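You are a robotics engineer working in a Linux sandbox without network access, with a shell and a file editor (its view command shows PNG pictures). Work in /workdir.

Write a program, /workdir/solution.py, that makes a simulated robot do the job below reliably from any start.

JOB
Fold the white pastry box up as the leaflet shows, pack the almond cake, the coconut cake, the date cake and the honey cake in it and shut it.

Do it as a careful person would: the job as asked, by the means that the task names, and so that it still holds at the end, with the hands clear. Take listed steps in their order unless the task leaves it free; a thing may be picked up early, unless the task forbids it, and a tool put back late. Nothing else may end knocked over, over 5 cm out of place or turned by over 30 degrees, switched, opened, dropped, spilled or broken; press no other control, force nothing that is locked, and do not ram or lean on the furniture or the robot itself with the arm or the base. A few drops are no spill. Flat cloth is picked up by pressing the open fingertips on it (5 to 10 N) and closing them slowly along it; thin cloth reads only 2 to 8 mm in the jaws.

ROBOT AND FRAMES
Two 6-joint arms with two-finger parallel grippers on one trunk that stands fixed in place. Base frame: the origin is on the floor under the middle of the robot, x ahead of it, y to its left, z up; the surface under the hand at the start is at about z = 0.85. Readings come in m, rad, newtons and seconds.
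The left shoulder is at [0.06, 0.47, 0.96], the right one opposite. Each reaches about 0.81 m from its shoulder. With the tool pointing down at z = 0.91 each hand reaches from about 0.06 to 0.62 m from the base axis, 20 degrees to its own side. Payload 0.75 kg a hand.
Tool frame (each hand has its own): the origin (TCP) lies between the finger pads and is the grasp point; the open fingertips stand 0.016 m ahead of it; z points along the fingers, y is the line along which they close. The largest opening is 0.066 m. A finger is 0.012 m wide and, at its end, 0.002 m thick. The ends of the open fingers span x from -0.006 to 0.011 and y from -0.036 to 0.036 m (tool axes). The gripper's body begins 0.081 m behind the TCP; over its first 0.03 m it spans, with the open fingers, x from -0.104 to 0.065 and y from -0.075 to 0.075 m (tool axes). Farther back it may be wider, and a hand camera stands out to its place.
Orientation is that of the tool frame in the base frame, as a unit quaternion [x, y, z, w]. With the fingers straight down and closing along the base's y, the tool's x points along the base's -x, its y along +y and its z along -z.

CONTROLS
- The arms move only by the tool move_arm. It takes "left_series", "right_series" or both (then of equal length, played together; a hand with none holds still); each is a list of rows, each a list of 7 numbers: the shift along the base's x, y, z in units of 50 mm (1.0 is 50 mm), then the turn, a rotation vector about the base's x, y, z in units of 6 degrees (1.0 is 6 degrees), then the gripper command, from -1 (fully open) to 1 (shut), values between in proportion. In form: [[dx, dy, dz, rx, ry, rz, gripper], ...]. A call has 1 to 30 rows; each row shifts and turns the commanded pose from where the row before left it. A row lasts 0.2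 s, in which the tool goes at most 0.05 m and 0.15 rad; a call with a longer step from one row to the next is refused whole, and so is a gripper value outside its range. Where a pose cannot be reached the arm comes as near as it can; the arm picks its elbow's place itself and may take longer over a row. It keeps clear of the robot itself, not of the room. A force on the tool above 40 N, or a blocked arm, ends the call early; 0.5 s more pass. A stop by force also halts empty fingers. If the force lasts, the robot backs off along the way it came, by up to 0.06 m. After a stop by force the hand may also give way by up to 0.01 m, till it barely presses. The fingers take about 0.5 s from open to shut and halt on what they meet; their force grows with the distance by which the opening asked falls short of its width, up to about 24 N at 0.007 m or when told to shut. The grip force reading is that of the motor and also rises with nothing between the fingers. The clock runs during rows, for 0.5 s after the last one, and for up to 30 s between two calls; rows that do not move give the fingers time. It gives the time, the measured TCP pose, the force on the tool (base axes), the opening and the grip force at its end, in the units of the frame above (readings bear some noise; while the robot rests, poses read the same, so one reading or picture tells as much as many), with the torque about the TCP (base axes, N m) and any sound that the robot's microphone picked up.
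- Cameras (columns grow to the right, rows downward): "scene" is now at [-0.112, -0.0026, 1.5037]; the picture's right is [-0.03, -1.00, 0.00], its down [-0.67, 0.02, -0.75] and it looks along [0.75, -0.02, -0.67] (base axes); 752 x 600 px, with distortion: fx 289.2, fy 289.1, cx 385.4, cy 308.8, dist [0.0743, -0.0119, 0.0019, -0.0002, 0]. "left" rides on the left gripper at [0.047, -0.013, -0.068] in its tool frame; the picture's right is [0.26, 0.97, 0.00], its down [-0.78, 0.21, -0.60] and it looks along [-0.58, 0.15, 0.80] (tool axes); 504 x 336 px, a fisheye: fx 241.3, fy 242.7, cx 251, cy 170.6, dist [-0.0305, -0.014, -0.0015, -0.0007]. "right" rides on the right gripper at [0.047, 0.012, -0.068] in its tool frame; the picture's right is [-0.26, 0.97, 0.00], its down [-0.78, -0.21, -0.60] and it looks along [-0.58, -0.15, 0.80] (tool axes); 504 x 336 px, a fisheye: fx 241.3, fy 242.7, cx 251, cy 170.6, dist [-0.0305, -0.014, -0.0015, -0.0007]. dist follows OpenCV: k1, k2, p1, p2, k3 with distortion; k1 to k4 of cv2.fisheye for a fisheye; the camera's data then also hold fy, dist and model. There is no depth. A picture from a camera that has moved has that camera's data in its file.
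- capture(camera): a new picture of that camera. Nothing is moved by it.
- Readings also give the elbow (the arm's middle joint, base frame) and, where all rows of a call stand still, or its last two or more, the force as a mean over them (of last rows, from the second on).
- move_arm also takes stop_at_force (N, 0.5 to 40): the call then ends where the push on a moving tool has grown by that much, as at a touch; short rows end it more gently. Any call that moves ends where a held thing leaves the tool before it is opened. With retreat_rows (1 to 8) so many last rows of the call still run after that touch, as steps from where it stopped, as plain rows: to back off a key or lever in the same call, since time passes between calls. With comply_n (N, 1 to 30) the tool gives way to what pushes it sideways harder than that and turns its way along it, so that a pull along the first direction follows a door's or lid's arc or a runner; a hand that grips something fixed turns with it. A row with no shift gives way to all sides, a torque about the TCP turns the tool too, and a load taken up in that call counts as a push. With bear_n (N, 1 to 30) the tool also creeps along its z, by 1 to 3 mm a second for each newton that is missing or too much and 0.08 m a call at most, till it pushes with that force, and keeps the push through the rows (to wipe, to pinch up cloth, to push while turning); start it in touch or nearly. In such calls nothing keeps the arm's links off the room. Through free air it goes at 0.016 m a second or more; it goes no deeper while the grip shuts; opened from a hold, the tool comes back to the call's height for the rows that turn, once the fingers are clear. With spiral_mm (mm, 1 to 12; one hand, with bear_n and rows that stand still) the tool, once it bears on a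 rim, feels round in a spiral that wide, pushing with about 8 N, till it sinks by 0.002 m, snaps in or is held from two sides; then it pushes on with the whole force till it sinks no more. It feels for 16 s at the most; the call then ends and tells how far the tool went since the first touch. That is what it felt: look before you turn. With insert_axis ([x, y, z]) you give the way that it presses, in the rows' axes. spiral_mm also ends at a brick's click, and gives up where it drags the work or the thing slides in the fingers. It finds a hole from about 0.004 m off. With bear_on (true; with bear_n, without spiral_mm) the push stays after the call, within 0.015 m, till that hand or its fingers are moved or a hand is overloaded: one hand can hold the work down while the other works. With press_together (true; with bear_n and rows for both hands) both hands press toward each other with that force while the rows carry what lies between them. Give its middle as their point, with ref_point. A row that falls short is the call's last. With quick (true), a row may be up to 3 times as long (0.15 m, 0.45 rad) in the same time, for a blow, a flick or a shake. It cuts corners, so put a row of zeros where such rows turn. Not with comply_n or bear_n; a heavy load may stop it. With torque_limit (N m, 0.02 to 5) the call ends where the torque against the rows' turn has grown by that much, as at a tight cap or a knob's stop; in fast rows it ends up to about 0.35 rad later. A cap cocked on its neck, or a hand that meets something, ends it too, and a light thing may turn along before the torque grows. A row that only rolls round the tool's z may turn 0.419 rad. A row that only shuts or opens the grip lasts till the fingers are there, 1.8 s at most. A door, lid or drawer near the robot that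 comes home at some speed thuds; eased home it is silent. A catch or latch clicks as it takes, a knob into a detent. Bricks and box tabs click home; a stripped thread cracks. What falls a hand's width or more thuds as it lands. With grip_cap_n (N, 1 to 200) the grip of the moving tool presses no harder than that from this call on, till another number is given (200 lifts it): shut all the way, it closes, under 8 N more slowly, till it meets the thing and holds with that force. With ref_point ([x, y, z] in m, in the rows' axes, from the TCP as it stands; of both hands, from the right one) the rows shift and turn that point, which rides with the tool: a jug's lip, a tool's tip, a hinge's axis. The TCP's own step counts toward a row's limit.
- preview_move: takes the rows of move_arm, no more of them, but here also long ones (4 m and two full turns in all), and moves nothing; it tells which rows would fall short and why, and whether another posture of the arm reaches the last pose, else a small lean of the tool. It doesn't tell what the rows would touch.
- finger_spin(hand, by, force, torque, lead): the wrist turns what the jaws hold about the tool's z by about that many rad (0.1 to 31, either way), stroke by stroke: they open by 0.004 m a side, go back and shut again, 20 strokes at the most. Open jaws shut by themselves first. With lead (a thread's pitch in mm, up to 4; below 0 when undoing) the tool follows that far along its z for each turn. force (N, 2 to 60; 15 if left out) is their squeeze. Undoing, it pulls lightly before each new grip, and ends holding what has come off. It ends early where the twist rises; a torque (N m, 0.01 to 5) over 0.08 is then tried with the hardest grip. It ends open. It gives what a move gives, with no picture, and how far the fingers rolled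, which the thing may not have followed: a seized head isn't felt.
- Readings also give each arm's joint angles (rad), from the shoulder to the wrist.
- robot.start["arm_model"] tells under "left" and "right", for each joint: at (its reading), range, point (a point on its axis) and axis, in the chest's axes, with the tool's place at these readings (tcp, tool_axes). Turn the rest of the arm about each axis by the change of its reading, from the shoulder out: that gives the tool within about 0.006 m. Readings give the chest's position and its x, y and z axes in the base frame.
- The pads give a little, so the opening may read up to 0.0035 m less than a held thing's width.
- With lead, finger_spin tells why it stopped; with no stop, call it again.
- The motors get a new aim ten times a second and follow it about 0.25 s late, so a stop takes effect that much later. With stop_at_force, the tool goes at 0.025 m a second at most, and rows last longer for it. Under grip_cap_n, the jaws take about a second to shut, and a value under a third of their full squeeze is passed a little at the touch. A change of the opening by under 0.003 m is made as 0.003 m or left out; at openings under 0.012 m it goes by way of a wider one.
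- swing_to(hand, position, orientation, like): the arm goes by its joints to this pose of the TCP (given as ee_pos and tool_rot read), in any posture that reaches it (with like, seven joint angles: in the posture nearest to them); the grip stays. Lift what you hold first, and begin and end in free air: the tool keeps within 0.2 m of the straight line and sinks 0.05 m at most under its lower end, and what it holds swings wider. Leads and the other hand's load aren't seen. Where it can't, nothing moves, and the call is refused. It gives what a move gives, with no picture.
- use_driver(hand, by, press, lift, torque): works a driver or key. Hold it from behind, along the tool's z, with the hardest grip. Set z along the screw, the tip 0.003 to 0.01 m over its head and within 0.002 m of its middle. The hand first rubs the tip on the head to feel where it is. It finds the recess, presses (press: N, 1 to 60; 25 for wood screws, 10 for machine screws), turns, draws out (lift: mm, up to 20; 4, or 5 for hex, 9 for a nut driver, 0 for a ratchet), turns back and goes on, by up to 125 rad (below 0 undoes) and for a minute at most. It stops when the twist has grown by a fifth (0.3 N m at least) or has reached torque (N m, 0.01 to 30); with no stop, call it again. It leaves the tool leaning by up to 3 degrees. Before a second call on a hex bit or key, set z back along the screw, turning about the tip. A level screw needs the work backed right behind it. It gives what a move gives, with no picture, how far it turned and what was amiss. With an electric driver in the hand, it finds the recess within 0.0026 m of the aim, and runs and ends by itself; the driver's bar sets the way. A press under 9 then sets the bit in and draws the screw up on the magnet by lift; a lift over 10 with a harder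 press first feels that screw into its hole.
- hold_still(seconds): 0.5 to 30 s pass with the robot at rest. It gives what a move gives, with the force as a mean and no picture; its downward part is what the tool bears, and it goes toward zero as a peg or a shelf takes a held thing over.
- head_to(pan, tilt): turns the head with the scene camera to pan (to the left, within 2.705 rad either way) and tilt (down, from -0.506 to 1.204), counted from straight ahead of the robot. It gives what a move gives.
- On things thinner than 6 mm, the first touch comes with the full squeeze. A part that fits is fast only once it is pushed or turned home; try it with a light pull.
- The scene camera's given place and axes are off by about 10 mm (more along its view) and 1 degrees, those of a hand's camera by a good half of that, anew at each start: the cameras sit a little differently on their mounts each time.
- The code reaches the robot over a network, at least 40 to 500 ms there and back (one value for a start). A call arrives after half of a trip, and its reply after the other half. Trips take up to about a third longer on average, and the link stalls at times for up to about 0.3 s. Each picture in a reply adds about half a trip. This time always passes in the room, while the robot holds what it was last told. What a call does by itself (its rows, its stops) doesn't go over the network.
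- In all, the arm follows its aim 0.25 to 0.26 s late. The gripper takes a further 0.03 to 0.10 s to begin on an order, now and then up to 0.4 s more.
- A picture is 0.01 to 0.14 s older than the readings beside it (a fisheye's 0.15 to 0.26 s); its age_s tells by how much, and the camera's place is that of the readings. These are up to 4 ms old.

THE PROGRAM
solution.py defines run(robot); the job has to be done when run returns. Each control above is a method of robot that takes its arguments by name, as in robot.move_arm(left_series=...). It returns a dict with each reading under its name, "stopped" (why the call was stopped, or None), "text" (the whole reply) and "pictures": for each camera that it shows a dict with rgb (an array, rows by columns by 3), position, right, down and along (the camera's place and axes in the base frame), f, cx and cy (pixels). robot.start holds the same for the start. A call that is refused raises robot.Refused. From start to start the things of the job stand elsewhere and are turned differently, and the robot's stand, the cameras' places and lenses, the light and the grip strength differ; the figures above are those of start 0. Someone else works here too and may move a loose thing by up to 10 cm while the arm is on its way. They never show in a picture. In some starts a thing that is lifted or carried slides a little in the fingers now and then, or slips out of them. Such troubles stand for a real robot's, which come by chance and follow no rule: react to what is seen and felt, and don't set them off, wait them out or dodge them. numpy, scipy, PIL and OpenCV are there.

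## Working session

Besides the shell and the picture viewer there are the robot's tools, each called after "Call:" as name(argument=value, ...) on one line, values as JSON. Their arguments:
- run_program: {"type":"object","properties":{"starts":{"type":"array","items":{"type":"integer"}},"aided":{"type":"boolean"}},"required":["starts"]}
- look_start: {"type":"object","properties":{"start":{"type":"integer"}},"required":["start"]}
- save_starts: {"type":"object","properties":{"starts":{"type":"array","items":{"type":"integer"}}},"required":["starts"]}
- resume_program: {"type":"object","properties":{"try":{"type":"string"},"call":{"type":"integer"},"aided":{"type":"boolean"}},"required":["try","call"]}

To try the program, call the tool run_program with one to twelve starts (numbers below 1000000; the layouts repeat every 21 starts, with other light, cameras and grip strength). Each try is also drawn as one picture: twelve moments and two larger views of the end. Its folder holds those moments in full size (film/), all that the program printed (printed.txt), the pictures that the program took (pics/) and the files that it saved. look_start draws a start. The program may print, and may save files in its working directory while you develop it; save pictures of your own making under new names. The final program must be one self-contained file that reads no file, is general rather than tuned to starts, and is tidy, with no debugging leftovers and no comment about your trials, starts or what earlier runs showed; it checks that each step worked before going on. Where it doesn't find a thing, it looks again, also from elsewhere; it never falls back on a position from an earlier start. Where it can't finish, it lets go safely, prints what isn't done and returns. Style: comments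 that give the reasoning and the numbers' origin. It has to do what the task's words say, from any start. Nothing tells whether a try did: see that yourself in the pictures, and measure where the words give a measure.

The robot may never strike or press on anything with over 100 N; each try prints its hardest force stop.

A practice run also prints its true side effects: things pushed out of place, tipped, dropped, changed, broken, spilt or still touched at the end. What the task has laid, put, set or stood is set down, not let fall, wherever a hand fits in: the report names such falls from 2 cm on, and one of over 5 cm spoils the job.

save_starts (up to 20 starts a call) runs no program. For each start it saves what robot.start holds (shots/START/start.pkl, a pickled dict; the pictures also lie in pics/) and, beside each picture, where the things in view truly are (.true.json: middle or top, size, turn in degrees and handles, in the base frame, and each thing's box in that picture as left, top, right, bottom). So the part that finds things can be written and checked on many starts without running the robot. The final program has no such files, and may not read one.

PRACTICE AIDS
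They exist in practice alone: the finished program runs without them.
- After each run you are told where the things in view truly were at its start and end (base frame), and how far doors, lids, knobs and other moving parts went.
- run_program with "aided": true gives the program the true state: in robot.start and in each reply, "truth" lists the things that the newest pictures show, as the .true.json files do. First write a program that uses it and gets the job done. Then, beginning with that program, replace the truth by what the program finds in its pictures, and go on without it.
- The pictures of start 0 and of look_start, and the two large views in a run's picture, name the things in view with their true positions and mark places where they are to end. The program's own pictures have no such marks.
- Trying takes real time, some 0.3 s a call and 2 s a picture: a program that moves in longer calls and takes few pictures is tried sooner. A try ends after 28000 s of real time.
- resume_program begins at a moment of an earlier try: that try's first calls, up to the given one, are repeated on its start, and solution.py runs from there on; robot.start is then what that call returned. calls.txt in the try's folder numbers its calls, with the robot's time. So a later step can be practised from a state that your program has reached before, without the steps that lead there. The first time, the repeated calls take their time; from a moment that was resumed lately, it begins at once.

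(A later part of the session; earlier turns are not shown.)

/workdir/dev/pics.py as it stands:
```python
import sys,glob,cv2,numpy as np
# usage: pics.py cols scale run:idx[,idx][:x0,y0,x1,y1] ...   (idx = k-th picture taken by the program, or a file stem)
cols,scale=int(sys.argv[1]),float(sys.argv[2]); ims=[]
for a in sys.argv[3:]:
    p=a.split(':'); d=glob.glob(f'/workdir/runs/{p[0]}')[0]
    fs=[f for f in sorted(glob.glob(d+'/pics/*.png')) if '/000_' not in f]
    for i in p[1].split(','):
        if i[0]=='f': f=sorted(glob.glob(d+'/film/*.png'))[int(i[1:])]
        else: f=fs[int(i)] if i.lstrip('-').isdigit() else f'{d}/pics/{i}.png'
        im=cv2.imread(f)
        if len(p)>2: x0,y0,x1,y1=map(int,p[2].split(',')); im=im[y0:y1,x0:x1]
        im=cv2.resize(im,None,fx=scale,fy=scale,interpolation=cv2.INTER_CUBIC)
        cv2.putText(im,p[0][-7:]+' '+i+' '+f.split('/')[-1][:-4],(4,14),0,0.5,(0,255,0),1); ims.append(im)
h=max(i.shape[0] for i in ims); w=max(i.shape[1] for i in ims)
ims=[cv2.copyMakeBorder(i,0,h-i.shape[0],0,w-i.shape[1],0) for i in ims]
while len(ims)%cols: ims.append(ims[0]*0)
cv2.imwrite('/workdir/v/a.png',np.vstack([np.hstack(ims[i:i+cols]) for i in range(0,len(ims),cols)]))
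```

Call:
run_program(starts=[0,21,42,63,84,105,126,147], aided=true)

```text
start 0: the program ran to its end; ended at 94 s after 43 calls; force stops 0; side effects: cake box is still touched; picture: runs/020_start0/film.png
truly, at the start (base frame, m): white pastry box middle [0.41, 0.189, 0.851], turned -94.0 degrees; almond cake middle [0.371, -0.217, 0.864], turned -14.0 degrees; white pastry box inside top [0.412, 0.189, 0.853], turned -94.0 degrees; coconut cake middle [0.443, -0.173, 0.864], turned -104.0 degrees; date cake middle [0.327, -0.145, 0.863], turned -104.0 degrees; honey cake middle [0.399, -0.101, 0.863], turned -14.0 degrees; white pastry box right front ear middle [0.301, 0.088, 0.851], turned to -0.0 degrees (shut 90.0, open 0.0); cake salver middle [0.385, -0.159, 0.853], turned -59.0 degrees; white pastry box wall top middle [0.285, 0.198, 0.851], turned to -0.0 degrees (shut 90.0, open 0.0); white pastry box inner wall middle [0.26, 0.2, 0.851], turned to -0.0 degrees (shut 90.0, open 0.0); white pastry box front wall middle [0.311, 0.196, 0.851], turned to -0.0 degrees (shut 90.0, open 0.0); white pastry box right side middle [0.402, 0.08, 0.851], turned to 0.0 degrees (shut 90.0, open 0.0); white pastry box left front ear middle [0.316, 0.305, 0.851], turned to -0.0 degrees (shut 90.0, open 0.0); white pastry box right back ear middle [0.5, 0.073, 0.851], turned to 0.0 degrees (shut 90.0, open 0.0); white pastry box left side middle [0.418, 0.298, 0.851], turned to 0.0 degrees (shut 90.0, open 0.0); white pastry box back wall middle [0.509, 0.182, 0.851], turned to -0.0 degrees (shut 90.0, open 0.0)
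truly, at the end (base frame, m): white pastry box middle [0.398, 0.113, 0.851], turned -93.0 degrees; almond cake middle [0.371, -0.217, 0.864], turned -14.0 degrees; white pastry box inside top [0.4, 0.113, 0.853], turned -93.0 degrees; coconut cake middle [0.443, -0.173, 0.864], turned -104.0 degrees; date cake middle [0.327, -0.145, 0.863], turned -104.0 degrees; honey cake middle [0.399, -0.101, 0.863], turned -14.0 degrees; white pastry box right side middle [0.394, 0.025, 0.874], turned to 85.9 degrees (shut 90.0, open 0.0); white pastry box back wall middle [0.497, 0.108, 0.851], turned to 0.1 degrees (shut 90.0, open 0.0); white pastry box right back ear middle [0.493, 0.024, 0.874], turned to 7.5 degrees (shut 90.0, open 0.0); white pastry box left front ear middle [0.328, 0.176, 0.876], turned to 90.8 degrees (shut 90.0, open 0.0); white pastry box wall top middle [0.273, 0.119, 0.852], turned to -0.0 degrees (shut 90.0, open 0.0); white pastry box inner wall middle [0.248, 0.12, 0.852], turned to 0.0 degrees (shut 90.0, open 0.0); white pastry box front wall middle [0.299, 0.118, 0.852], turned to 0.2 degrees (shut 90.0, open 0.0); white pastry box left back ear middle [0.474, 0.172, 0.875], turned to 91.0 degrees (shut 90.0, open 0.0); white pastry box right front ear middle [0.323, 0.057, 0.876], turned to 91.0 degrees (shut 90.0, open 0.0); white pastry box left side middle [0.402, 0.201, 0.874], turned to 86.3 degrees (shut 90.0, open 0.0)
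truly, parts that move: white pastry box right front ear turns from 90 (shut) to 0 (open) degrees: -0 at the start, -72.2 to 172 on the way, 91 at the end; white pastry box wall top turns from 90 (shut) to 0 (open) degrees: -0 at the start, -0.1 to -0 on the way, -0 at the end; white pastry box inner wall turns from 90 (shut) to 0 (open) degrees: -0 at the start, -0 to -0 on the way, 0 at the end; white pastry box front wall turns from 90 (shut) to 0 (open) degrees: -0 at the start, -0 to 0.3 on the way, 0.2 at the end; white pastry box right side turns from 90 (shut) to 0 (open) degrees: 0 at the start, 0 to 159.1 on the way, 85.9 at the end; white pastry box left front ear turns from 90 (shut) to 0 (open) degrees: -0 at the start, -76.7 to 172 on the way, 90.8 at the end; white pastry box right back ear turns from 90 (shut) to 0 (open) degrees: 0 at the start, -72.1 to 7.5 on the way, 7.5 at the end; white pastry box left side turns from 90 (shut) to 0 (open) degrees: 0 at the start, 0 to 160.5 on the way, 86.3 at the end
checkpoint sides call 24
checkpoint ears call 41

start 21: the program ran to its end; ended at 108 s after 58 calls; force stops 0; side effects: cake box is still touched; picture: runs/020_start21/film.png
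truly, at the start (base frame, m): white pastry box middle [0.41, 0.189, 0.851], turned -94.0 degrees; almond cake middle [0.371, -0.217, 0.864], turned -14.0 degrees; white pastry box inside top [0.412, 0.189, 0.853], turned -94.0 degrees; coconut cake middle [0.443, -0.173, 0.864], turned -104.0 degrees; date cake middle [0.327, -0.145, 0.863], turned -104.0 degrees; honey cake middle [0.399, -0.101, 0.863], turned -14.0 degrees; cake salver middle [0.385, -0.159, 0.853], turned -59.0 degrees; white pastry box right front ear middle [0.301, 0.088, 0.851], turned to -0.0 degrees (shut 90.0, open 0.0); white pastry box wall top middle [0.285, 0.198, 0.851], turned to -0.0 degrees (shut 90.0, open 0.0); white pastry box inner wall middle [0.26, 0.2, 0.851], turned to -0.0 degrees (shut 90.0, open 0.0); white pastry box front wall middle [0.311, 0.196, 0.851], turned to -0.0 degrees (shut 90.0, open 0.0); white pastry box right side middle [0.402, 0.08, 0.851], turned to 0.0 degrees (shut 90.0, open 0.0); white pastry box left front ear middle [0.316, 0.305, 0.851], turned to -0.0 degrees (shut 90.0, open 0.0); white pastry box right back ear middle [0.5, 0.073, 0.851], turned to 0.0 degrees (shut 90.0, open 0.0); white pastry box left side middle [0.418, 0.298, 0.851], turned to 0.0 degrees (shut 90.0, open 0.0); white pastry box back wall middle [0.509, 0.182, 0.851], turned to -0.0 degrees (shut 90.0, open 0.0)
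truly, at the end (base frame, m): white pastry box middle [0.403, 0.113, 0.851], turned -92.0 degrees; almond cake middle [0.371, -0.217, 0.864], turned -14.0 degrees; white pastry box inside top [0.404, 0.113, 0.853], turned -92.0 degrees; coconut cake middle [0.443, -0.173, 0.864], turned -104.0 degrees; date cake middle [0.327, -0.145, 0.863], turned -104.0 degrees; honey cake middle [0.399, -0.101, 0.863], turned -14.0 degrees; white pastry box right back ear middle [0.473, 0.047, 0.876], turned to 90.5 degrees (shut 90.0, open 0.0); white pastry box left front ear middle [0.332, 0.177, 0.878], turned to 89.6 degrees (shut 90.0, open 0.0); white pastry box right side middle [0.399, 0.025, 0.874], turned to 85.3 degrees (shut 90.0, open 0.0); white pastry box back wall middle [0.502, 0.109, 0.851], turned to 0.1 degrees (shut 90.0, open 0.0); white pastry box front wall middle [0.304, 0.117, 0.853], turned to 2.6 degrees (shut 90.0, open 0.0); white pastry box left back ear middle [0.478, 0.175, 0.877], turned to 90.1 degrees (shut 90.0, open 0.0); white pastry box wall top middle [0.278, 0.118, 0.854], turned to 1.7 degrees (shut 90.0, open 0.0); white pastry box left side middle [0.406, 0.203, 0.874], turned to 82.3 degrees (shut 90.0, open 0.0); white pastry box right front ear middle [0.327, 0.056, 0.876], turned to 90.2 degrees (shut 90.0, open 0.0); white pastry box inner wall middle [0.252, 0.119, 0.855], turned to -1.5 degrees (shut 90.0, open 0.0)
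truly, parts that move: white pastry box right front ear turns from 90 (shut) to 0 (open) degrees: -0 at the start, -75.1 to 172 on the way, 90.2 at the end; white pastry box wall top turns from 90 (shut) to 0 (open) degrees: -0 at the start, -0.1 to 9.5 on the way, 1.7 at the end; white pastry box inner wall turns from 90 (shut) to 0 (open) degrees: -0 at the start, -1.6 to 8.6 on the way, -1.5 at the end; white pastry box front wall turns from 90 (shut) to 0 (open) degrees: -0 at the start, -0 to 9.5 on the way, 2.6 at the end; white pastry box right side turns from 90 (shut) to 0 (open) degrees: 0 at the start, 0 to 160 on the way, 85.3 at the end; white pastry box left front ear turns from 90 (shut) to 0 (open) degrees: -0 at the start, -75.2 to 172 on the way, 89.6 at the end; white pastry box right back ear turns from 90 (shut) to 0 (open) degrees: 0 at the start, -75.1 to 172 on the way, 90.5 at the end; white pastry box left side turns from 90 (shut) to 0 (open) degrees: 0 at the start, 0 to 160.1 on the way, 82.3 at the end
checkpoint sides call 27
checkpoint ears call 44
checkpoint tray call 58

start 42: the program ran to its end; ended at 103 s after 47 calls; force stops 0; side effects: cake box is still touched; picture: runs/020_start42/film.png
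truly, at the start (base frame, m): white pastry box middle [0.41, 0.189, 0.851], turned -94.0 degrees; almond cake middle [0.371, -0.217, 0.864], turned -14.0 degrees; white pastry box inside top [0.412, 0.189, 0.853], turned -94.0 degrees; coconut cake middle [0.443, -0.173, 0.864], turned -104.0 degrees; date cake middle [0.327, -0.145, 0.863], turned -104.0 degrees; honey cake middle [0.399, -0.101, 0.863], turned -14.0 degrees; white pastry box right front ear middle [0.301, 0.088, 0.851], turned to -0.0 degrees (shut 90.0, open 0.0); cake salver middle [0.385, -0.159, 0.853], turned -59.0 degrees; white pastry box wall top middle [0.285, 0.198, 0.851], turned to -0.0 degrees (shut 90.0, open 0.0); white pastry box inner wall middle [0.26, 0.2, 0.851], turned to -0.0 degrees (shut 90.0, open 0.0); white pastry box front wall middle [0.311, 0.196, 0.851], turned to -0.0 degrees (shut 90.0, open 0.0); white pastry box right side middle [0.402, 0.08, 0.851], turned to 0.0 degrees (shut 90.0, open 0.0); white pastry box left front ear middle [0.316, 0.305, 0.851], turned to -0.0 degrees (shut 90.0, open 0.0); white pastry box right back ear middle [0.5, 0.073, 0.851], turned to 0.0 degrees (shut 90.0, open 0.0); white pastry box left side middle [0.418, 0.298, 0.851], turned to 0.0 degrees (shut 90.0, open 0.0); white pastry box back wall middle [0.509, 0.182, 0.851], turned to -0.0 degrees (shut 90.0, open 0.0)
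truly, at the end (base frame, m): white pastry box middle [0.404, 0.113, 0.851], turned -91.0 degrees; almond cake middle [0.371, -0.217, 0.864], turned -14.0 degrees; white pastry box inside top [0.405, 0.113, 0.853], turned -91.0 degrees; coconut cake middle [0.443, -0.173, 0.864], turned -104.0 degrees; date cake middle [0.327, -0.145, 0.863], turned -104.0 degrees; honey cake middle [0.399, -0.101, 0.863], turned -14.0 degrees; white pastry box right back ear middle [0.475, 0.049, 0.875], turned to 91.2 degrees (shut 90.0, open 0.0); white pastry box right side middle [0.402, 0.025, 0.874], turned to 86.9 degrees (shut 90.0, open 0.0); white pastry box back wall middle [0.503, 0.111, 0.851], turned to 0.1 degrees (shut 90.0, open 0.0); white pastry box inner wall middle [0.254, 0.117, 0.858], turned to 0.4 degrees (shut 90.0, open 0.0); white pastry box wall top middle [0.279, 0.116, 0.852], turned to 12.6 degrees (shut 90.0, open 0.0); white pastry box left front ear middle [0.332, 0.173, 0.874], turned to 91.2 degrees (shut 90.0, open 0.0); white pastry box front wall middle [0.304, 0.115, 0.852], turned to 0.2 degrees (shut 90.0, open 0.0); white pastry box left back ear middle [0.478, 0.172, 0.874], turned to 90.9 degrees (shut 90.0, open 0.0); white pastry box right front ear middle [0.33, 0.056, 0.875], turned to 91.0 degrees (shut 90.0, open 0.0); white pastry box left side middle [0.406, 0.199, 0.874], turned to 90.5 degrees (shut 90.0, open 0.0)
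truly, parts that move: white pastry box right front ear turns from 90 (shut) to 0 (open) degrees: -0 at the start, -76.8 to 172 on the way, 91 at the end; white pastry box wall top turns from 90 (shut) to 0 (open) degrees: -0 at the start, -0.1 to 12.6 on the way, 12.6 at the end; white pastry box inner wall turns from 90 (shut) to 0 (open) degrees: -0 at the start, -0 to 0.4 on the way, 0.4 at the end; white pastry box front wall turns from 90 (shut) to 0 (open) degrees: -0 at the start, -0 to 0.3 on the way, 0.2 at the end; white pastry box right side turns from 90 (shut) to 0 (open) degrees: 0 at the start, 0 to 160.4 on the way, 86.9 at the end; white pastry box left front ear turns from 90 (shut) to 0 (open) degrees: -0 at the start, -78.8 to 172 on the way, 91.2 at the end; white pastry box right back ear turns from 90 (shut) to 0 (open) degrees: 0 at the start, -76.7 to 172 on the way, 91.2 at the end; white pastry box left side turns from 90 (shut) to 0 (open) degrees: 0 at the start, 0 to 161.2 on the way, 90.5 at the end
checkpoint sides call 28
checkpoint ears call 45

start 63: the program ran to its end; ended at 129 s after 57 calls; force stops 0; side effects: cake box is still touched; picture: runs/020_start63/film.png
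truly, at the start (base frame, m): white pastry box middle [0.41, 0.189, 0.851], turned -94.0 degrees; almond cake middle [0.371, -0.217, 0.864], turned -14.0 degrees; white pastry box inside top [0.412, 0.189, 0.853], turned -94.0 degrees; coconut cake middle [0.443, -0.173, 0.864], turned -104.0 degrees; date cake middle [0.327, -0.145, 0.863], turned -104.0 degrees; honey cake middle [0.399, -0.101, 0.863], turned -14.0 degrees; white pastry box right front ear middle [0.301, 0.088, 0.851], turned to -0.0 degrees (shut 90.0, open 0.0); white pastry box front wall middle [0.311, 0.196, 0.851], turned to -0.0 degrees (shut 90.0, open 0.0); white pastry box wall top middle [0.285, 0.198, 0.851], turned to -0.0 degrees (shut 90.0, open 0.0); white pastry box inner wall middle [0.26, 0.2, 0.851], turned to -0.0 degrees (shut 90.0, open 0.0); white pastry box right side middle [0.402, 0.08, 0.851], turned to 0.0 degrees (shut 90.0, open 0.0); white pastry box left front ear middle [0.316, 0.305, 0.851], turned to -0.0 degrees (shut 90.0, open 0.0); white pastry box left side middle [0.418, 0.298, 0.851], turned to 0.0 degrees (shut 90.0, open 0.0); white pastry box right back ear middle [0.5, 0.073, 0.851], turned to 0.0 degrees (shut 90.0, open 0.0); white pastry box back wall middle [0.509, 0.182, 0.851], turned to -0.0 degrees (shut 90.0, open 0.0); cake salver middle [0.385, -0.159, 0.853], turned -59.0 degrees
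truly, at the end (base frame, m): white pastry box middle [0.404, 0.113, 0.851], turned -93.0 degrees; almond cake middle [0.371, -0.217, 0.864], turned -14.0 degrees; white pastry box inside top [0.406, 0.113, 0.853], turned -93.0 degrees; coconut cake middle [0.443, -0.173, 0.864], turned -104.0 degrees; date cake middle [0.327, -0.145, 0.863], turned -104.0 degrees; honey cake middle [0.399, -0.101, 0.863], turned -14.0 degrees; white pastry box right back ear middle [0.473, 0.048, 0.873], turned to 92.1 degrees (shut 90.0, open 0.0); white pastry box right side middle [0.399, 0.027, 0.874], turned to 91.9 degrees (shut 90.0, open 0.0); white pastry box left front ear middle [0.335, 0.174, 0.873], turned to 90.2 degrees (shut 90.0, open 0.0); white pastry box back wall middle [0.504, 0.107, 0.851], turned to 0.1 degrees (shut 90.0, open 0.0); white pastry box left back ear middle [0.48, 0.169, 0.873], turned to 92.3 degrees (shut 90.0, open 0.0); white pastry box front wall middle [0.305, 0.119, 0.852], turned to 0.1 degrees (shut 90.0, open 0.0); white pastry box wall top middle [0.28, 0.12, 0.852], turned to 4.8 degrees (shut 90.0, open 0.0); white pastry box left side middle [0.41, 0.198, 0.874], turned to 91.8 degrees (shut 90.0, open 0.0); white pastry box right front ear middle [0.328, 0.06, 0.873], turned to 90.8 degrees (shut 90.0, open 0.0); white pastry box inner wall middle [0.254, 0.122, 0.854], turned to -0.5 degrees (shut 90.0, open 0.0)
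truly, parts that move: white pastry box right front ear turns from 90 (shut) to 0 (open) degrees: -0 at the start, -77.1 to 172 on the way, 90.8 at the end; white pastry box front wall turns from 90 (shut) to 0 (open) degrees: -0 at the start, -0 to 8.4 on the way, 0.1 at the end; white pastry box wall top turns from 90 (shut) to 0 (open) degrees: -0 at the start, -0.1 to 10.5 on the way, 4.8 at the end; white pastry box inner wall turns from 90 (shut) to 0 (open) degrees: -0 at the start, -0.5 to 9.7 on the way, -0.5 at the end; white pastry box right side turns from 90 (shut) to 0 (open) degrees: 0 at the start, 0 to 160.4 on the way, 91.9 at the end; white pastry box left front ear turns from 90 (shut) to 0 (open) degrees: -0 at the start, -78.9 to 172 on the way, 90.2 at the end; white pastry box left side turns from 90 (shut) to 0 (open) degrees: 0 at the start, 0 to 161.3 on the way, 91.8 at the end; white pastry box right back ear turns from 90 (shut) to 0 (open) degrees: 0 at the start, -77 to 172 on the way, 92.1 at the end
checkpoint sides call 26
checkpoint ears call 43
checkpoint tray call 57

start 84: the program ran to its end; ended at 86 s after 42 calls; force stops 0; side effects: cake box is still touched; picture: runs/020_start84/film.png
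truly, at the start (base frame, m): white pastry box middle [0.41, 0.189, 0.851], turned -94.0 degrees; almond cake middle [0.371, -0.217, 0.864], turned -14.0 degrees; white pastry box inside top [0.412, 0.189, 0.853], turned -94.0 degrees; coconut cake middle [0.443, -0.173, 0.864], turned -104.0 degrees; date cake middle [0.327, -0.145, 0.863], turned -104.0 degrees; honey cake middle [0.399, -0.101, 0.863], turned -14.0 degrees; white pastry box front wall middle [0.311, 0.196, 0.851], turned to -0.0 degrees (shut 90.0, open 0.0); white pastry box wall top middle [0.285, 0.198, 0.851], turned to -0.0 degrees (shut 90.0, open 0.0); cake salver middle [0.385, -0.159, 0.853], turned -59.0 degrees; white pastry box inner wall middle [0.26, 0.2, 0.851], turned to -0.0 degrees (shut 90.0, open 0.0); white pastry box right front ear middle [0.301, 0.088, 0.851], turned to -0.0 degrees (shut 90.0, open 0.0); white pastry box right side middle [0.402, 0.08, 0.851], turned to 0.0 degrees (shut 90.0, open 0.0); white pastry box left front ear middle [0.316, 0.305, 0.851], turned to -0.0 degrees (shut 90.0, open 0.0); white pastry box left side middle [0.418, 0.298, 0.851], turned to 0.0 degrees (shut 90.0, open 0.0); white pastry box back wall middle [0.509, 0.182, 0.851], turned to -0.0 degrees (shut 90.0, open 0.0); white pastry box right back ear middle [0.5, 0.073, 0.851], turned to 0.0 degrees (shut 90.0, open 0.0)
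truly, at the end (base frame, m): white pastry box middle [0.402, 0.111, 0.851], turned -92.0 degrees; almond cake middle [0.371, -0.217, 0.864], turned -14.0 degrees; white pastry box inside top [0.403, 0.111, 0.853], turned -92.0 degrees; coconut cake middle [0.443, -0.173, 0.864], turned -104.0 degrees; date cake middle [0.327, -0.145, 0.863], turned -104.0 degrees; honey cake middle [0.399, -0.101, 0.863], turned -14.0 degrees; white pastry box right side middle [0.398, 0.021, 0.874], turned to 81.7 degrees (shut 90.0, open 0.0); white pastry box back wall middle [0.501, 0.107, 0.851], turned to 0.1 degrees (shut 90.0, open 0.0); white pastry box wall top middle [0.277, 0.116, 0.852], turned to 0.2 degrees (shut 90.0, open 0.0); white pastry box left front ear middle [0.331, 0.176, 0.878], turned to 90.2 degrees (shut 90.0, open 0.0); white pastry box inner wall middle [0.251, 0.117, 0.852], turned to 0.3 degrees (shut 90.0, open 0.0); white pastry box front wall middle [0.303, 0.115, 0.851], turned to -0.0 degrees (shut 90.0, open 0.0); white pastry box left back ear middle [0.477, 0.173, 0.878], turned to 90.4 degrees (shut 90.0, open 0.0); white pastry box right front ear middle [0.326, 0.052, 0.878], turned to 90.4 degrees (shut 90.0, open 0.0); white pastry box left side middle [0.405, 0.201, 0.874], turned to 80.9 degrees (shut 90.0, open 0.0); white pastry box lid middle [0.595, 0.103, 0.852], turned to -0.1 degrees (shut 90.0, open 0.0)
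truly, parts that move: white pastry box front wall turns from 90 (shut) to 0 (open) degrees: -0 at the start, -0 to 0.2 on the way, -0 at the end; white pastry box wall top turns from 90 (shut) to 0 (open) degrees: -0 at the start, -0.1 to 0.2 on the way, 0.2 at the end; white pastry box inner wall turns from 90 (shut) to 0 (open) degrees: -0 at the start, -0 to 0.3 on the way, 0.3 at the end; white pastry box right front ear turns from 90 (shut) to 0 (open) degrees: -0 at the start, -42.4 to 172 on the way, 90.4 at the end; white pastry box right side turns from 90 (shut) to 0 (open) degrees: 0 at the start, 0 to 150.4 on the way, 81.7 at the end; white pastry box left front ear turns from 90 (shut) to 0 (open) degrees: -0 at the start, -51.5 to 172 on the way, 90.2 at the end; white pastry box left side turns from 90 (shut) to 0 (open) degrees: 0 at the start, 0 to 153.9 on the way, 80.9 at the end; white pastry box back wall turns from 90 (shut) to 0 (open) degrees: -0 at the start, -0 to 0.2 on the way, 0.1 at the end
checkpoint sides call 23
checkpoint ears call 40

start 105: the program ran to its end; ended at 111 s after 56 calls; force stops 0; side effects: cake box is still touched; picture: runs/020_start105/film.png
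truly, at the start (base frame, m): white pastry box middle [0.41, 0.189, 0.851], turned -94.0 degrees; almond cake middle [0.371, -0.217, 0.864], turned -14.0 degrees; white pastry box inside top [0.412, 0.189, 0.853], turned -94.0 degrees; coconut cake middle [0.443, -0.173, 0.864], turned -104.0 degrees; date cake middle [0.327, -0.145, 0.863], turned -104.0 degrees; honey cake middle [0.399, -0.101, 0.863], turned -14.0 degrees; white pastry box right front ear middle [0.301, 0.088, 0.851], turned to -0.0 degrees (shut 90.0, open 0.0); cake salver middle [0.385, -0.159, 0.853], turned -59.0 degrees; white pastry box front wall middle [0.311, 0.196, 0.851], turned to -0.0 degrees (shut 90.0, open 0.0); white pastry box wall top middle [0.285, 0.198, 0.851], turned to -0.0 degrees (shut 90.0, open 0.0); white pastry box right side middle [0.402, 0.08, 0.851], turned to 0.0 degrees (shut 90.0, open 0.0); white pastry box inner wall middle [0.26, 0.2, 0.851], turned to -0.0 degrees (shut 90.0, open 0.0); white pastry box right back ear middle [0.5, 0.073, 0.851], turned to 0.0 degrees (shut 90.0, open 0.0); white pastry box left front ear middle [0.316, 0.305, 0.851], turned to -0.0 degrees (shut 90.0, open 0.0); white pastry box back wall middle [0.509, 0.182, 0.851], turned to -0.0 degrees (shut 90.0, open 0.0); white pastry box left side middle [0.418, 0.298, 0.851], turned to 0.0 degrees (shut 90.0, open 0.0)
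truly, at the end (base frame, m): white pastry box middle [0.404, 0.111, 0.851], turned -92.0 degrees; almond cake middle [0.371, -0.217, 0.864], turned -14.0 degrees; white pastry box inside top [0.405, 0.111, 0.853], turned -92.0 degrees; coconut cake middle [0.443, -0.173, 0.864], turned -104.0 degrees; date cake middle [0.327, -0.145, 0.863], turned -104.0 degrees; honey cake middle [0.399, -0.101, 0.863], turned -14.0 degrees; white pastry box right back ear middle [0.474, 0.044, 0.877], turned to 90.9 degrees (shut 90.0, open 0.0); white pastry box left front ear middle [0.323, 0.179, 0.879], turned to 70.0 degrees (shut 90.0, open 0.0); white pastry box right side middle [0.401, 0.021, 0.874], turned to 81.7 degrees (shut 90.0, open 0.0); white pastry box back wall middle [0.503, 0.107, 0.851], turned to 0.1 degrees (shut 90.0, open 0.0); white pastry box front wall middle [0.304, 0.114, 0.852], turned to 0.3 degrees (shut 90.0, open 0.0); white pastry box left back ear middle [0.479, 0.175, 0.879], turned to 90.8 degrees (shut 90.0, open 0.0); white pastry box wall top middle [0.279, 0.115, 0.852], turned to 6.4 degrees (shut 90.0, open 0.0); white pastry box right front ear middle [0.329, 0.052, 0.878], turned to 90.9 degrees (shut 90.0, open 0.0); white pastry box left side middle [0.407, 0.202, 0.874], turned to 77.2 degrees (shut 90.0, open 0.0); white pastry box inner wall middle [0.253, 0.116, 0.855], turned to -1.3 degrees (shut 90.0, open 0.0)
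truly, parts that move: white pastry box right front ear turns from 90 (shut) to 0 (open) degrees: -0 at the start, -46.1 to 172 on the way, 90.9 at the end; white pastry box front wall turns from 90 (shut) to 0 (open) degrees: -0 at the start, -0 to 8 on the way, 0.3 at the end; white pastry box wall top turns from 90 (shut) to 0 (open) degrees: -0 at the start, -0.1 to 10.9 on the way, 6.4 at the end; white pastry box right side turns from 90 (shut) to 0 (open) degrees: 0 at the start, 0 to 152.2 on the way, 81.7 at the end; white pastry box inner wall turns from 90 (shut) to 0 (open) degrees: -0 at the start, -1.3 to 10.1 on the way, -1.3 at the end; white pastry box right back ear turns from 90 (shut) to 0 (open) degrees: 0 at the start, -46.1 to 172.1 on the way, 90.9 at the end; white pastry box left front ear turns from 90 (shut) to 0 (open) degrees: -0 at the start, -37.4 to 172 on the way, 70 at the end; white pastry box back wall turns from 90 (shut) to 0 (open) degrees: -0 at the start, -0 to 0.2 on the way, 0.1 at the end
checkpoint sides call 25
checkpoint ears call 42
checkpoint tray call 56

start 126: the program ran to its end; ended at 97 s after 41 calls; force stops 0; side effects: cake box is still touched; picture: runs/020_start126/film.png
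truly, at the start (base frame, m): white pastry box middle [0.41, 0.189, 0.851], turned -94.0 degrees; almond cake middle [0.371, -0.217, 0.864], turned -14.0 degrees; white pastry box inside top [0.412, 0.189, 0.853], turned -94.0 degrees; coconut cake middle [0.443, -0.173, 0.864], turned -104.0 degrees; date cake middle [0.327, -0.145, 0.863], turned -104.0 degrees; honey cake middle [0.399, -0.101, 0.863], turned -14.0 degrees; white pastry box front wall middle [0.311, 0.196, 0.851], turned to -0.0 degrees (shut 90.0, open 0.0); white pastry box right front ear middle [0.301, 0.088, 0.851], turned to -0.0 degrees (shut 90.0, open 0.0); white pastry box wall top middle [0.285, 0.198, 0.851], turned to -0.0 degrees (shut 90.0, open 0.0); cake salver middle [0.385, -0.159, 0.853], turned -59.0 degrees; white pastry box inner wall middle [0.26, 0.2, 0.851], turned to -0.0 degrees (shut 90.0, open 0.0); white pastry box right side middle [0.402, 0.08, 0.851], turned to 0.0 degrees (shut 90.0, open 0.0); white pastry box left front ear middle [0.316, 0.305, 0.851], turned to -0.0 degrees (shut 90.0, open 0.0); white pastry box left side middle [0.418, 0.298, 0.851], turned to 0.0 degrees (shut 90.0, open 0.0); white pastry box back wall middle [0.509, 0.182, 0.851], turned to -0.0 degrees (shut 90.0, open 0.0); white pastry box right back ear middle [0.5, 0.073, 0.851], turned to 0.0 degrees (shut 90.0, open 0.0)
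truly, at the end (base frame, m): white pastry box middle [0.402, 0.113, 0.851], turned -93.0 degrees; almond cake middle [0.371, -0.217, 0.864], turned -14.0 degrees; white pastry box inside top [0.403, 0.113, 0.853], turned -93.0 degrees; coconut cake middle [0.443, -0.173, 0.864], turned -104.0 degrees; date cake middle [0.327, -0.145, 0.863], turned -104.0 degrees; honey cake middle [0.399, -0.101, 0.863], turned -14.0 degrees; white pastry box right back ear middle [0.47, 0.042, 0.879], turned to 91.1 degrees (shut 90.0, open 0.0); white pastry box right side middle [0.396, 0.021, 0.874], turned to 76.6 degrees (shut 90.0, open 0.0); white pastry box back wall middle [0.501, 0.107, 0.851], turned to 0.1 degrees (shut 90.0, open 0.0); white pastry box left front ear middle [0.332, 0.18, 0.879], turned to 90.4 degrees (shut 90.0, open 0.0); white pastry box wall top middle [0.277, 0.12, 0.852], turned to -0.2 degrees (shut 90.0, open 0.0); white pastry box inner wall middle [0.251, 0.122, 0.852], turned to 0.0 degrees (shut 90.0, open 0.0); white pastry box front wall middle [0.302, 0.119, 0.852], turned to 0.0 degrees (shut 90.0, open 0.0); white pastry box left back ear middle [0.478, 0.174, 0.878], turned to 91.6 degrees (shut 90.0, open 0.0); white pastry box right front ear middle [0.325, 0.053, 0.88], turned to 91.6 degrees (shut 90.0, open 0.0); white pastry box left side middle [0.407, 0.204, 0.874], turned to 78.9 degrees (shut 90.0, open 0.0)
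truly, parts that move: white pastry box front wall turns from 90 (shut) to 0 (open) degrees: -0 at the start, -0 to 0.3 on the way, 0 at the end; white pastry box right front ear turns from 90 (shut) to 0 (open) degrees: -0 at the start, -56.6 to 172 on the way, 91.6 at the end; white pastry box wall top turns from 90 (shut) to 0 (open) degrees: -0 at the start, -0.2 to -0 on the way, -0.2 at the end; white pastry box inner wall turns from 90 (shut) to 0 (open) degrees: -0 at the start, -0 to -0 on the way, 0 at the end; white pastry box right side turns from 90 (shut) to 0 (open) degrees: 0 at the start, 0 to 155.2 on the way, 76.6 at the end; white pastry box left front ear turns from 90 (shut) to 0 (open) degrees: -0 at the start, -76.7 to 172 on the way, 90.4 at the end; white pastry box left side turns from 90 (shut) to 0 (open) degrees: 0 at the start, 0 to 160.4 on the way, 78.9 at the end; white pastry box back wall turns from 90 (shut) to 0 (open) degrees: -0 at the start, -0 to 0.3 on the way, 0.1 at the end
checkpoint sides call 26
checkpoint ears call 39

start 147: the program ran to its end; ended at 46 s after 24 calls; force stops 0; side effects: cake box is still touched; picture: runs/020_start147/film.png
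truly, at the start (base frame, m): white pastry box middle [0.41, 0.189, 0.851], turned -94.0 degrees; almond cake middle [0.371, -0.217, 0.864], turned -14.0 degrees; white pastry box inside top [0.412, 0.189, 0.853], turned -94.0 degrees; coconut cake middle [0.443, -0.173, 0.864], turned -104.0 degrees; date cake middle [0.327, -0.145, 0.863], turned -104.0 degrees; honey cake middle [0.399, -0.101, 0.863], turned -14.0 degrees; white pastry box right front ear middle [0.301, 0.088, 0.851], turned to -0.0 degrees (shut 90.0, open 0.0); cake salver middle [0.385, -0.159, 0.853], turned -59.0 degrees; white pastry box front wall middle [0.311, 0.196, 0.851], turned to -0.0 degrees (shut 90.0, open 0.0); white pastry box right side middle [0.402, 0.08, 0.851], turned to 0.0 degrees (shut 90.0, open 0.0); white pastry box wall top middle [0.285, 0.198, 0.851], turned to -0.0 degrees (shut 90.0, open 0.0); white pastry box inner wall middle [0.26, 0.2, 0.851], turned to -0.0 degrees (shut 90.0, open 0.0); white pastry box right back ear middle [0.5, 0.073, 0.851], turned to 0.0 degrees (shut 90.0, open 0.0); white pastry box left front ear middle [0.316, 0.305, 0.851], turned to -0.0 degrees (shut 90.0, open 0.0); white pastry box back wall middle [0.509, 0.182, 0.851], turned to -0.0 degrees (shut 90.0, open 0.0); white pastry box left side middle [0.418, 0.298, 0.851], turned to 0.0 degrees (shut 90.0, open 0.0)
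truly, at the end (base frame, m): white pastry box middle [0.408, 0.113, 0.851], turned -93.0 degrees; almond cake middle [0.371, -0.217, 0.864], turned -14.0 degrees; white pastry box inside top [0.409, 0.113, 0.853], turned -93.0 degrees; coconut cake middle [0.443, -0.173, 0.864], turned -104.0 degrees; date cake middle [0.327, -0.145, 0.863], turned -104.0 degrees; honey cake middle [0.399, -0.101, 0.863], turned -14.0 degrees; white pastry box left side middle [0.413, 0.202, 0.874], turned to 83.4 degrees (shut 90.0, open 0.0); white pastry box right side middle [0.401, 0.004, 0.852], turned to 0.1 degrees (shut 90.0, open 0.0); white pastry box back wall middle [0.507, 0.107, 0.851], turned to 0.1 degrees (shut 90.0, open 0.0); white pastry box front wall middle [0.309, 0.119, 0.852], turned to 0.1 degrees (shut 90.0, open 0.0); white pastry box left back ear middle [0.508, 0.211, 0.872], turned to -35.4 degrees (shut 90.0, open 0.0); white pastry box left front ear middle [0.318, 0.224, 0.872], turned to -35.3 degrees (shut 90.0, open 0.0); white pastry box right back ear middle [0.5, -0.001, 0.852], turned to 0.5 degrees (shut 90.0, open 0.0); white pastry box wall top middle [0.283, 0.121, 0.852], turned to -0.1 degrees (shut 90.0, open 0.0); white pastry box right front ear middle [0.3, 0.01, 0.852], turned to 0.3 degrees (shut 90.0, open 0.0); white pastry box inner wall middle [0.257, 0.122, 0.852], turned to -0.0 degrees (shut 90.0, open 0.0)
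truly, parts that move: white pastry box right front ear turns from 90 (shut) to 0 (open) degrees: -0 at the start, -0 to 0.3 on the way, 0.3 at the end; white pastry box front wall turns from 90 (shut) to 0 (open) degrees: -0 at the start, -0 to 0.3 on the way, 0.1 at the end; white pastry box right side turns from 90 (shut) to 0 (open) degrees: 0 at the start, 0 to 0.6 on the way, 0.1 at the end; white pastry box wall top turns from 90 (shut) to 0 (open) degrees: -0 at the start, -0.1 to -0 on the way, -0.1 at the end; white pastry box inner wall turns from 90 (shut) to 0 (open) degrees: -0 at the start, -0 to -0 on the way, -0 at the end; white pastry box right back ear turns from 90 (shut) to 0 (open) degrees: 0 at the start, 0 to 0.5 on the way, 0.5 at the end; white pastry box left front ear turns from 90 (shut) to 0 (open) degrees: -0 at the start, -75 to 0.4 on the way, -35.3 at the end; white pastry box back wall turns from 90 (shut) to 0 (open) degrees: -0 at the start, -0 to 0.3 on the way, 0.1 at the end
```

```bash
cd /workdir; f(){ cut -c1-200 runs/020_start$1/out.txt | sed -E 's/ gf [0-9.]+//; s/ (lbe|rbe|lfe|rfe)=9[0-2]//g'; }; f 0 | sed -n '2,9p;17,40p'; echo; f 21 | tail -14|head -4; echo; f 42 | tail -3; echo;  f 63 | tail -12|head -4; f 84 | tail -2; f 126 | tail -2; echo; f 147 | tail -6
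```

```text
[5 t=10] dragged box 406,115,-93  
[9 t=16] hold 38 tip 20.9,-1.8,1.8 off 0.9,-1.8,-2.2 F -8,5,17 op 0.0 box 406,115,-93  
[11 t=22] left side peak tip -51.1,-1.4,39.5 off 3.0,-1.4,3.9 F -4,-5,3 op 27.6 box 406,114,-93 ls=128 
[12 t=24] reached 148 tip -43.0,-1.2,30.9 off -0.9,-1.2,9.3 F -9,-6,21 op 26.3 box 406,114,-93 lbe=-22 lfe=-22 ls=146 
[13 t=25] reached 157 tip -39.6,-1.3,25.4 off 1.6,-1.3,6.8 F -5,-2,18 op 26.0 box 406,114,-93 lbe=-56 lfe=-56 ls=155 
[14 t=26] reached 162 tip -38.3,-1.7,22.3 off 2.9,-1.7,3.7 F -3,1,18 op 26.0 box 406,114,-93 lbe=-77 lfe=-77 ls=160 
[15 t=28] rest box 406,114,-93 lbe=-37 lfe=-37 ls=86 
[18 t=33] hold 37 tip -27.3,-1.5,2.1 off -1.3,-1.5,-1.4 F 0,2,17 op 0.0 box 403,111,-93 lbe=-37 lfe=-37 ls=86 
[27 t=56] squeezed tip 92.4,50.4,16.6 off 4.0,7.3,-8.8 F -11,10,0 op 2.1 box 403,111,-92 lbe=-37 lfe=-37 ls=86 rbe=8 rs=75 
[28 t=58] ear done box 403,111,-92 lbe=-37 lfe=-37 ls=86 rbe=8 rs=75 
[29 t=61] squared tip 88.2,1.0,38.6 off 0.9,1.0,2.2 F 13,-7,1 op 0.0 box 403,111,-92 lbe=-37 lfe=-37 ls=86 rbe=8 rs=92 
[30 t=62] rest box 403,111,-92 lbe=-37 lfe=-37 ls=86 rbe=8 rs=86 
[32 t=67] hold 28 tip 24.3,34.1,1.6 off 0.3,-0.9,-1.9 F -6,4,14 op 0.0 box 398,114,-93 lbe=-37 ls=85 rbe=8 rs=86 
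[33 t=71] squeezed tip -88.0,45.3,23.6 off -1.7,2.2,-1.9 F 2,9,0 op 6.5 box 398,114,-93 lbe=172 lfe=-37 ls=82 rbe=8 rs=86 
[34 t=73] ear done box 398,114,-93 ls=82 rbe=8 rs=86 
[35 t=78] squeezed tip -87.3,-50.0,24.5 off 0.6,-6.9,-1.0 F -6,-11,2 op 6.1 box 398,113,-93 lfe=172 ls=80 rbe=8 rs=86 
[36 t=80] ear done box 398,113,-93 ls=79 rbe=8 rs=86 
[37 t=83] squared tip -86.6,-1.9,37.4 off 0.6,-1.9,1.0 F -9,-6,1 op 0.0 box 398,113,-93 ls=92 rbe=8 rs=86 
[38 t=84] rest box 398,113,-93 ls=86 rbe=8 rs=86 
[40 t=89] see left  match 0.71 est 397.9,113.1,-93.0  box 398,113,-93 ls=86 rbe=8 rs=86 
[43 t=94] 40 tip -30.4,-120.2,67.4 off -0.4,2.7,3.2 F 5,3,-1 op 40.3 box 398,113,-93 ls=86 rbe=8 rs=86 

[39 t=82] ear done box 401,114,-91 ls=79 rs=85 
[40 t=84] squared tip -87.0,-1.5,33.5 off 0.3,-1.5,-3.0 F -10,-8,1 op 0.0 box 401,114,-92 ls=92 rs=85 
[41 t=86] rest box 401,114,-92 ls=84 rs=85 
[43 t=90] see left  match 0.57 est 401.0,114.1,-91.9  box 401,114,-92 ls=84 rs=85 

[42 t=93] rest box 402,114,-91 ls=90 rs=87 
[44 t=97] see left  match 0.62 est 402.0,114.3,-91.2  box 402,114,-91 ls=90 rs=87 
[47 t=103] 40 tip -31.3,-120.4,67.4 off -1.3,2.5,3.2 F 1,2,0 op 40.4 box 404,113,-91 ls=90 rs=87 wt=13 

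[40 t=99] rest box 403,113,-93 ls=92 rs=92 
[42 t=104] see left  match 0.65 est 403.0,113.2,-93.1  box 403,113,-93 ls=92 rs=92 
[45 t=110] 20 tip -42.1,-147.3,36.3 off -2.1,-0.1,-2.2 F -3,-8,-2 op 41.7 box 404,113,-93 fw=8 iw=10 ls=92 rs=92 wt=10 
[46 t=112] 88 tip -42.7,-61.0,98.0 off -2.7,4.1,0.4 F -4,-4,-1 op 40.5 box 405,113,-93 ls=92 rs=92 wt=5 
[39 t=82] see left  match 0.61 est 400.0,112.1,-92.0  box 400,112,-92 ls=81 rbe=15 rs=82 
[42 t=86] 40 tip -29.5,-120.4,65.5 off 0.5,2.5,1.3 F 5,3,-1 op 40.4 box 402,111,-92 ls=81 rbe=15 rs=82 
[38 t=90] see left  match 0.66 est 400.8,113.2,-93.1  box 401,113,-93 ls=79 rs=77 
[41 t=96] 40 tip -29.6,-120.3,66.4 off 0.4,2.6,2.2 F 4,3,-1 op 40.2 box 402,113,-93 ls=79 rs=77 

[15 t=26] rest box 408,113,-94 lbe=-35 lfe=-35 ls=84 
[18 t=31] hold 32 tip -23.6,-2.8,4.2 off 2.4,-2.8,0.7 F 1,0,21 op 0.0 box 407,112,-94 lbe=-35 lfe=-35 ls=83 
[20 t=37] right side peak tip 48.2,-8.0,37.1 off -5.9,-8.0,1.4 F 7,-4,0 op 26.9 box 407,113,-94 lbe=-35 lfe=-35 ls=83 
[21 t=39] rest box 407,113,-94 lbe=-35 lfe=-35 ls=83 
[23 t=45] right side peak tip 50.0,-8.1,33.6 off -4.1,-8.1,-2.1 F 7,-4,0 op 27.9 box 408,113,-93 lbe=-35 lfe=-35 ls=83 
[24 t=46] rest box 408,113,-93 lbe=-35 lfe=-35 ls=83 
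```

```bash
cd /workdir; f(){ cut -c1-200 runs/020_start$1/out.txt | sed -E 's/ gf [0-9.]+//; s/ (lbe|rbe|lfe|rfe)=9[0-2]//g; s/ box [0-9,-]+//; s/ op [0-9.]+//'; }; f 63 | grep -v "hold\|drag" | head -28; echo; f 42 | grep "rest\|reached\|squared"; python3 dev/pics.py 2 1 020_start63:4,5,6,7
```

```text
[11 t=26] left side peak tip -51.2,-0.9,37.4 off 2.9,-0.9,1.7 F -5,-5,2 ls=129 
[12 t=28] reached 149 tip -44.0,-0.7,29.5 off -2.7,-0.7,10.9 F -12,-7,24 lbe=-24 lfe=-24 ls=146 
[13 t=29] reached 162 tip -39.1,-0.8,22.7 off 1.4,-0.8,7.0 F -5,-3,20 lbe=-76 lfe=-76 ls=160 
[14 t=30] reached 163 tip -39.0,-0.7,21.8 off 1.5,-0.7,6.1 F -5,-2,24 lbe=-79 lfe=-79 ls=161 
[15 t=32] reached 163 tip -39.2,-0.8,21.6 off 1.4,-0.8,5.9 F -6,-2,27 lbe=-79 lfe=-79 ls=161 
[16 t=34] rest lbe=-42 lfe=-42 ls=92 
[21 t=47] right side peak tip 49.0,1.5,42.5 off -5.1,1.5,6.8 F 5,-0,3 lbe=-42 lfe=-42 ls=92 rs=127 
[22 t=49] reached 150 tip 40.0,1.4,31.1 off -1.2,1.4,12.5 F 14,-7,17 lbe=-42 lfe=-42 ls=92 rbe=-24 rfe=-24 rs=146 
[23 t=51] reached 163 tip 35.6,1.2,23.3 off -5.0,1.2,7.6 F -3,2,15 lbe=-42 lfe=-42 ls=92 rbe=-72 rfe=-72 rs=159 
[24 t=52] reached 163 tip 35.8,1.1,22.7 off -4.8,1.1,7.0 F -5,5,17 lbe=-42 lfe=-42 ls=92 rbe=-75 rfe=-75 rs=160 
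[25 t=54] reached 164 tip 35.8,1.0,22.1 off -4.8,1.0,6.4 F -7,7,19 lbe=-42 lfe=-42 ls=92 rbe=-77 rfe=-77 rs=160 
[26 t=56] rest lbe=-42 lfe=-42 ls=92 rbe=-41 rfe=-41 rs=92 
[27 t=60] squeezed tip 82.0,-42.9,30.2 off -1.5,0.2,4.9 F 4,-3,1 lbe=-42 lfe=-42 ls=92 rbe=-41 rfe=172 rs=92 
[28 t=63] ear done lbe=-42 lfe=-42 ls=92 rbe=-41 rs=88 
[29 t=68] squeezed tip 90.9,52.2,23.3 off 5.6,9.1,-2.2 F -5,7,2 lbe=-42 lfe=-42 ls=92 rbe=172 rs=78 
[30 t=70] ear done lbe=-42 lfe=-42 ls=92 rs=81 
[31 t=73] squared tip 87.9,1.0,38.4 off 0.6,1.0,2.0 F 16,-7,2 lbe=-42 lfe=-42 ls=92 rs=92 
[32 t=75] rest lbe=-42 lfe=-42 ls=92 rs=92 
[35 t=85] squeezed tip -86.0,47.0,24.1 off -2.2,3.9,-1.3 F 2,9,-0 lbe=172 lfe=-42 ls=82 rs=92 
[36 t=87] ear done lbe=93 ls=83 rs=92 
[37 t=92] squeezed tip -87.9,-48.2,23.7 off -0.5,-5.1,-1.8 F -6,-12,4 lfe=172 ls=80 rs=92 
[38 t=95] ear done lfe=93 ls=79 rs=92 
[39 t=97] squared tip -86.5,-2.4,34.9 off 0.8,-2.4,-1.6 F -9,-8,1 ls=92 rs=92 
[40 t=99] rest ls=92 rs=92 
[42 t=104] see left  match 0.65 est 403.0,113.2,-93.1  ls=92 rs=92 
[45 t=110] 20 tip -42.1,-147.3,36.3 off -2.1,-0.1,-2.2 F -3,-8,-2 fw=8 iw=10 ls=92 rs=92 wt=10 
[46 t=112] 88 tip -42.7,-61.0,98.0 off -2.7,4.1,0.4 F -4,-4,-1 ls=92 rs=92 wt=5 
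[47 t=114] 55 tip -46.4,-26.3,74.0 off -6.4,3.0,-5.1 F -3,-5,-0 ls=92 rs=92 wt=5 

[12 t=23] reached 149 tip -43.3,-0.8,30.3 off -2.1,-0.8,11.6 F -12,-9,25 lbe=-25 lfe=-25 ls=147 
[13 t=24] reached 161 tip -39.3,-1.1,22.7 off 1.2,-1.1,7.1 F -3,-3,20 lbe=-75 lfe=-75 ls=160 
[14 t=25] reached 162 tip -39.5,-0.9,22.1 off 1.0,-0.9,6.4 F -5,-3,23 lbe=-79 lfe=-79 ls=161 
[15 t=26] reached 162 tip -39.5,-0.9,22.0 off 1.1,-0.9,6.3 F -6,-4,24 lbe=-79 lfe=-79 ls=161 
[16 t=28] rest lbe=-41 lfe=-41 ls=90 
[22 t=41] rest lbe=-41 lfe=-41 ls=90 rs=6 
[25 t=49] reached 151 tip 48.9,-0.1,25.2 off 7.7,-0.1,6.6 F 22,-11,19 lbe=-41 lfe=-41 ls=90 rbe=-24 rfe=-24 rs=146 
[26 t=50] reached 162 tip 46.6,0.0,19.7 off 6.0,0.0,4.0 F 8,-2,17 lbe=-41 lfe=-41 ls=90 rbe=-66 rfe=-66 rs=158 
[27 t=51] reached 165 tip 45.9,0.1,18.4 off 5.4,0.1,2.7 F 10,-4,20 lbe=-41 lfe=-41 ls=90 rbe=-77 rfe=-77 rs=160 
[28 t=53] rest lbe=-41 lfe=-41 ls=90 rbe=-38 rfe=-38 rs=87 
[33 t=70] squared tip 88.7,-1.0,38.2 off 1.4,-1.0,1.7 F 14,-7,1 lbe=-41 lfe=-41 ls=90 rs=92 
[34 t=71] rest lbe=-41 lfe=-41 ls=90 rs=87 
[41 t=92] squared tip -86.8,-3.0,36.4 off 0.4,-3.0,-0.1 F -8,-7,0 ls=92 rs=87 
[42 t=93] rest ls=90 rs=87 
```

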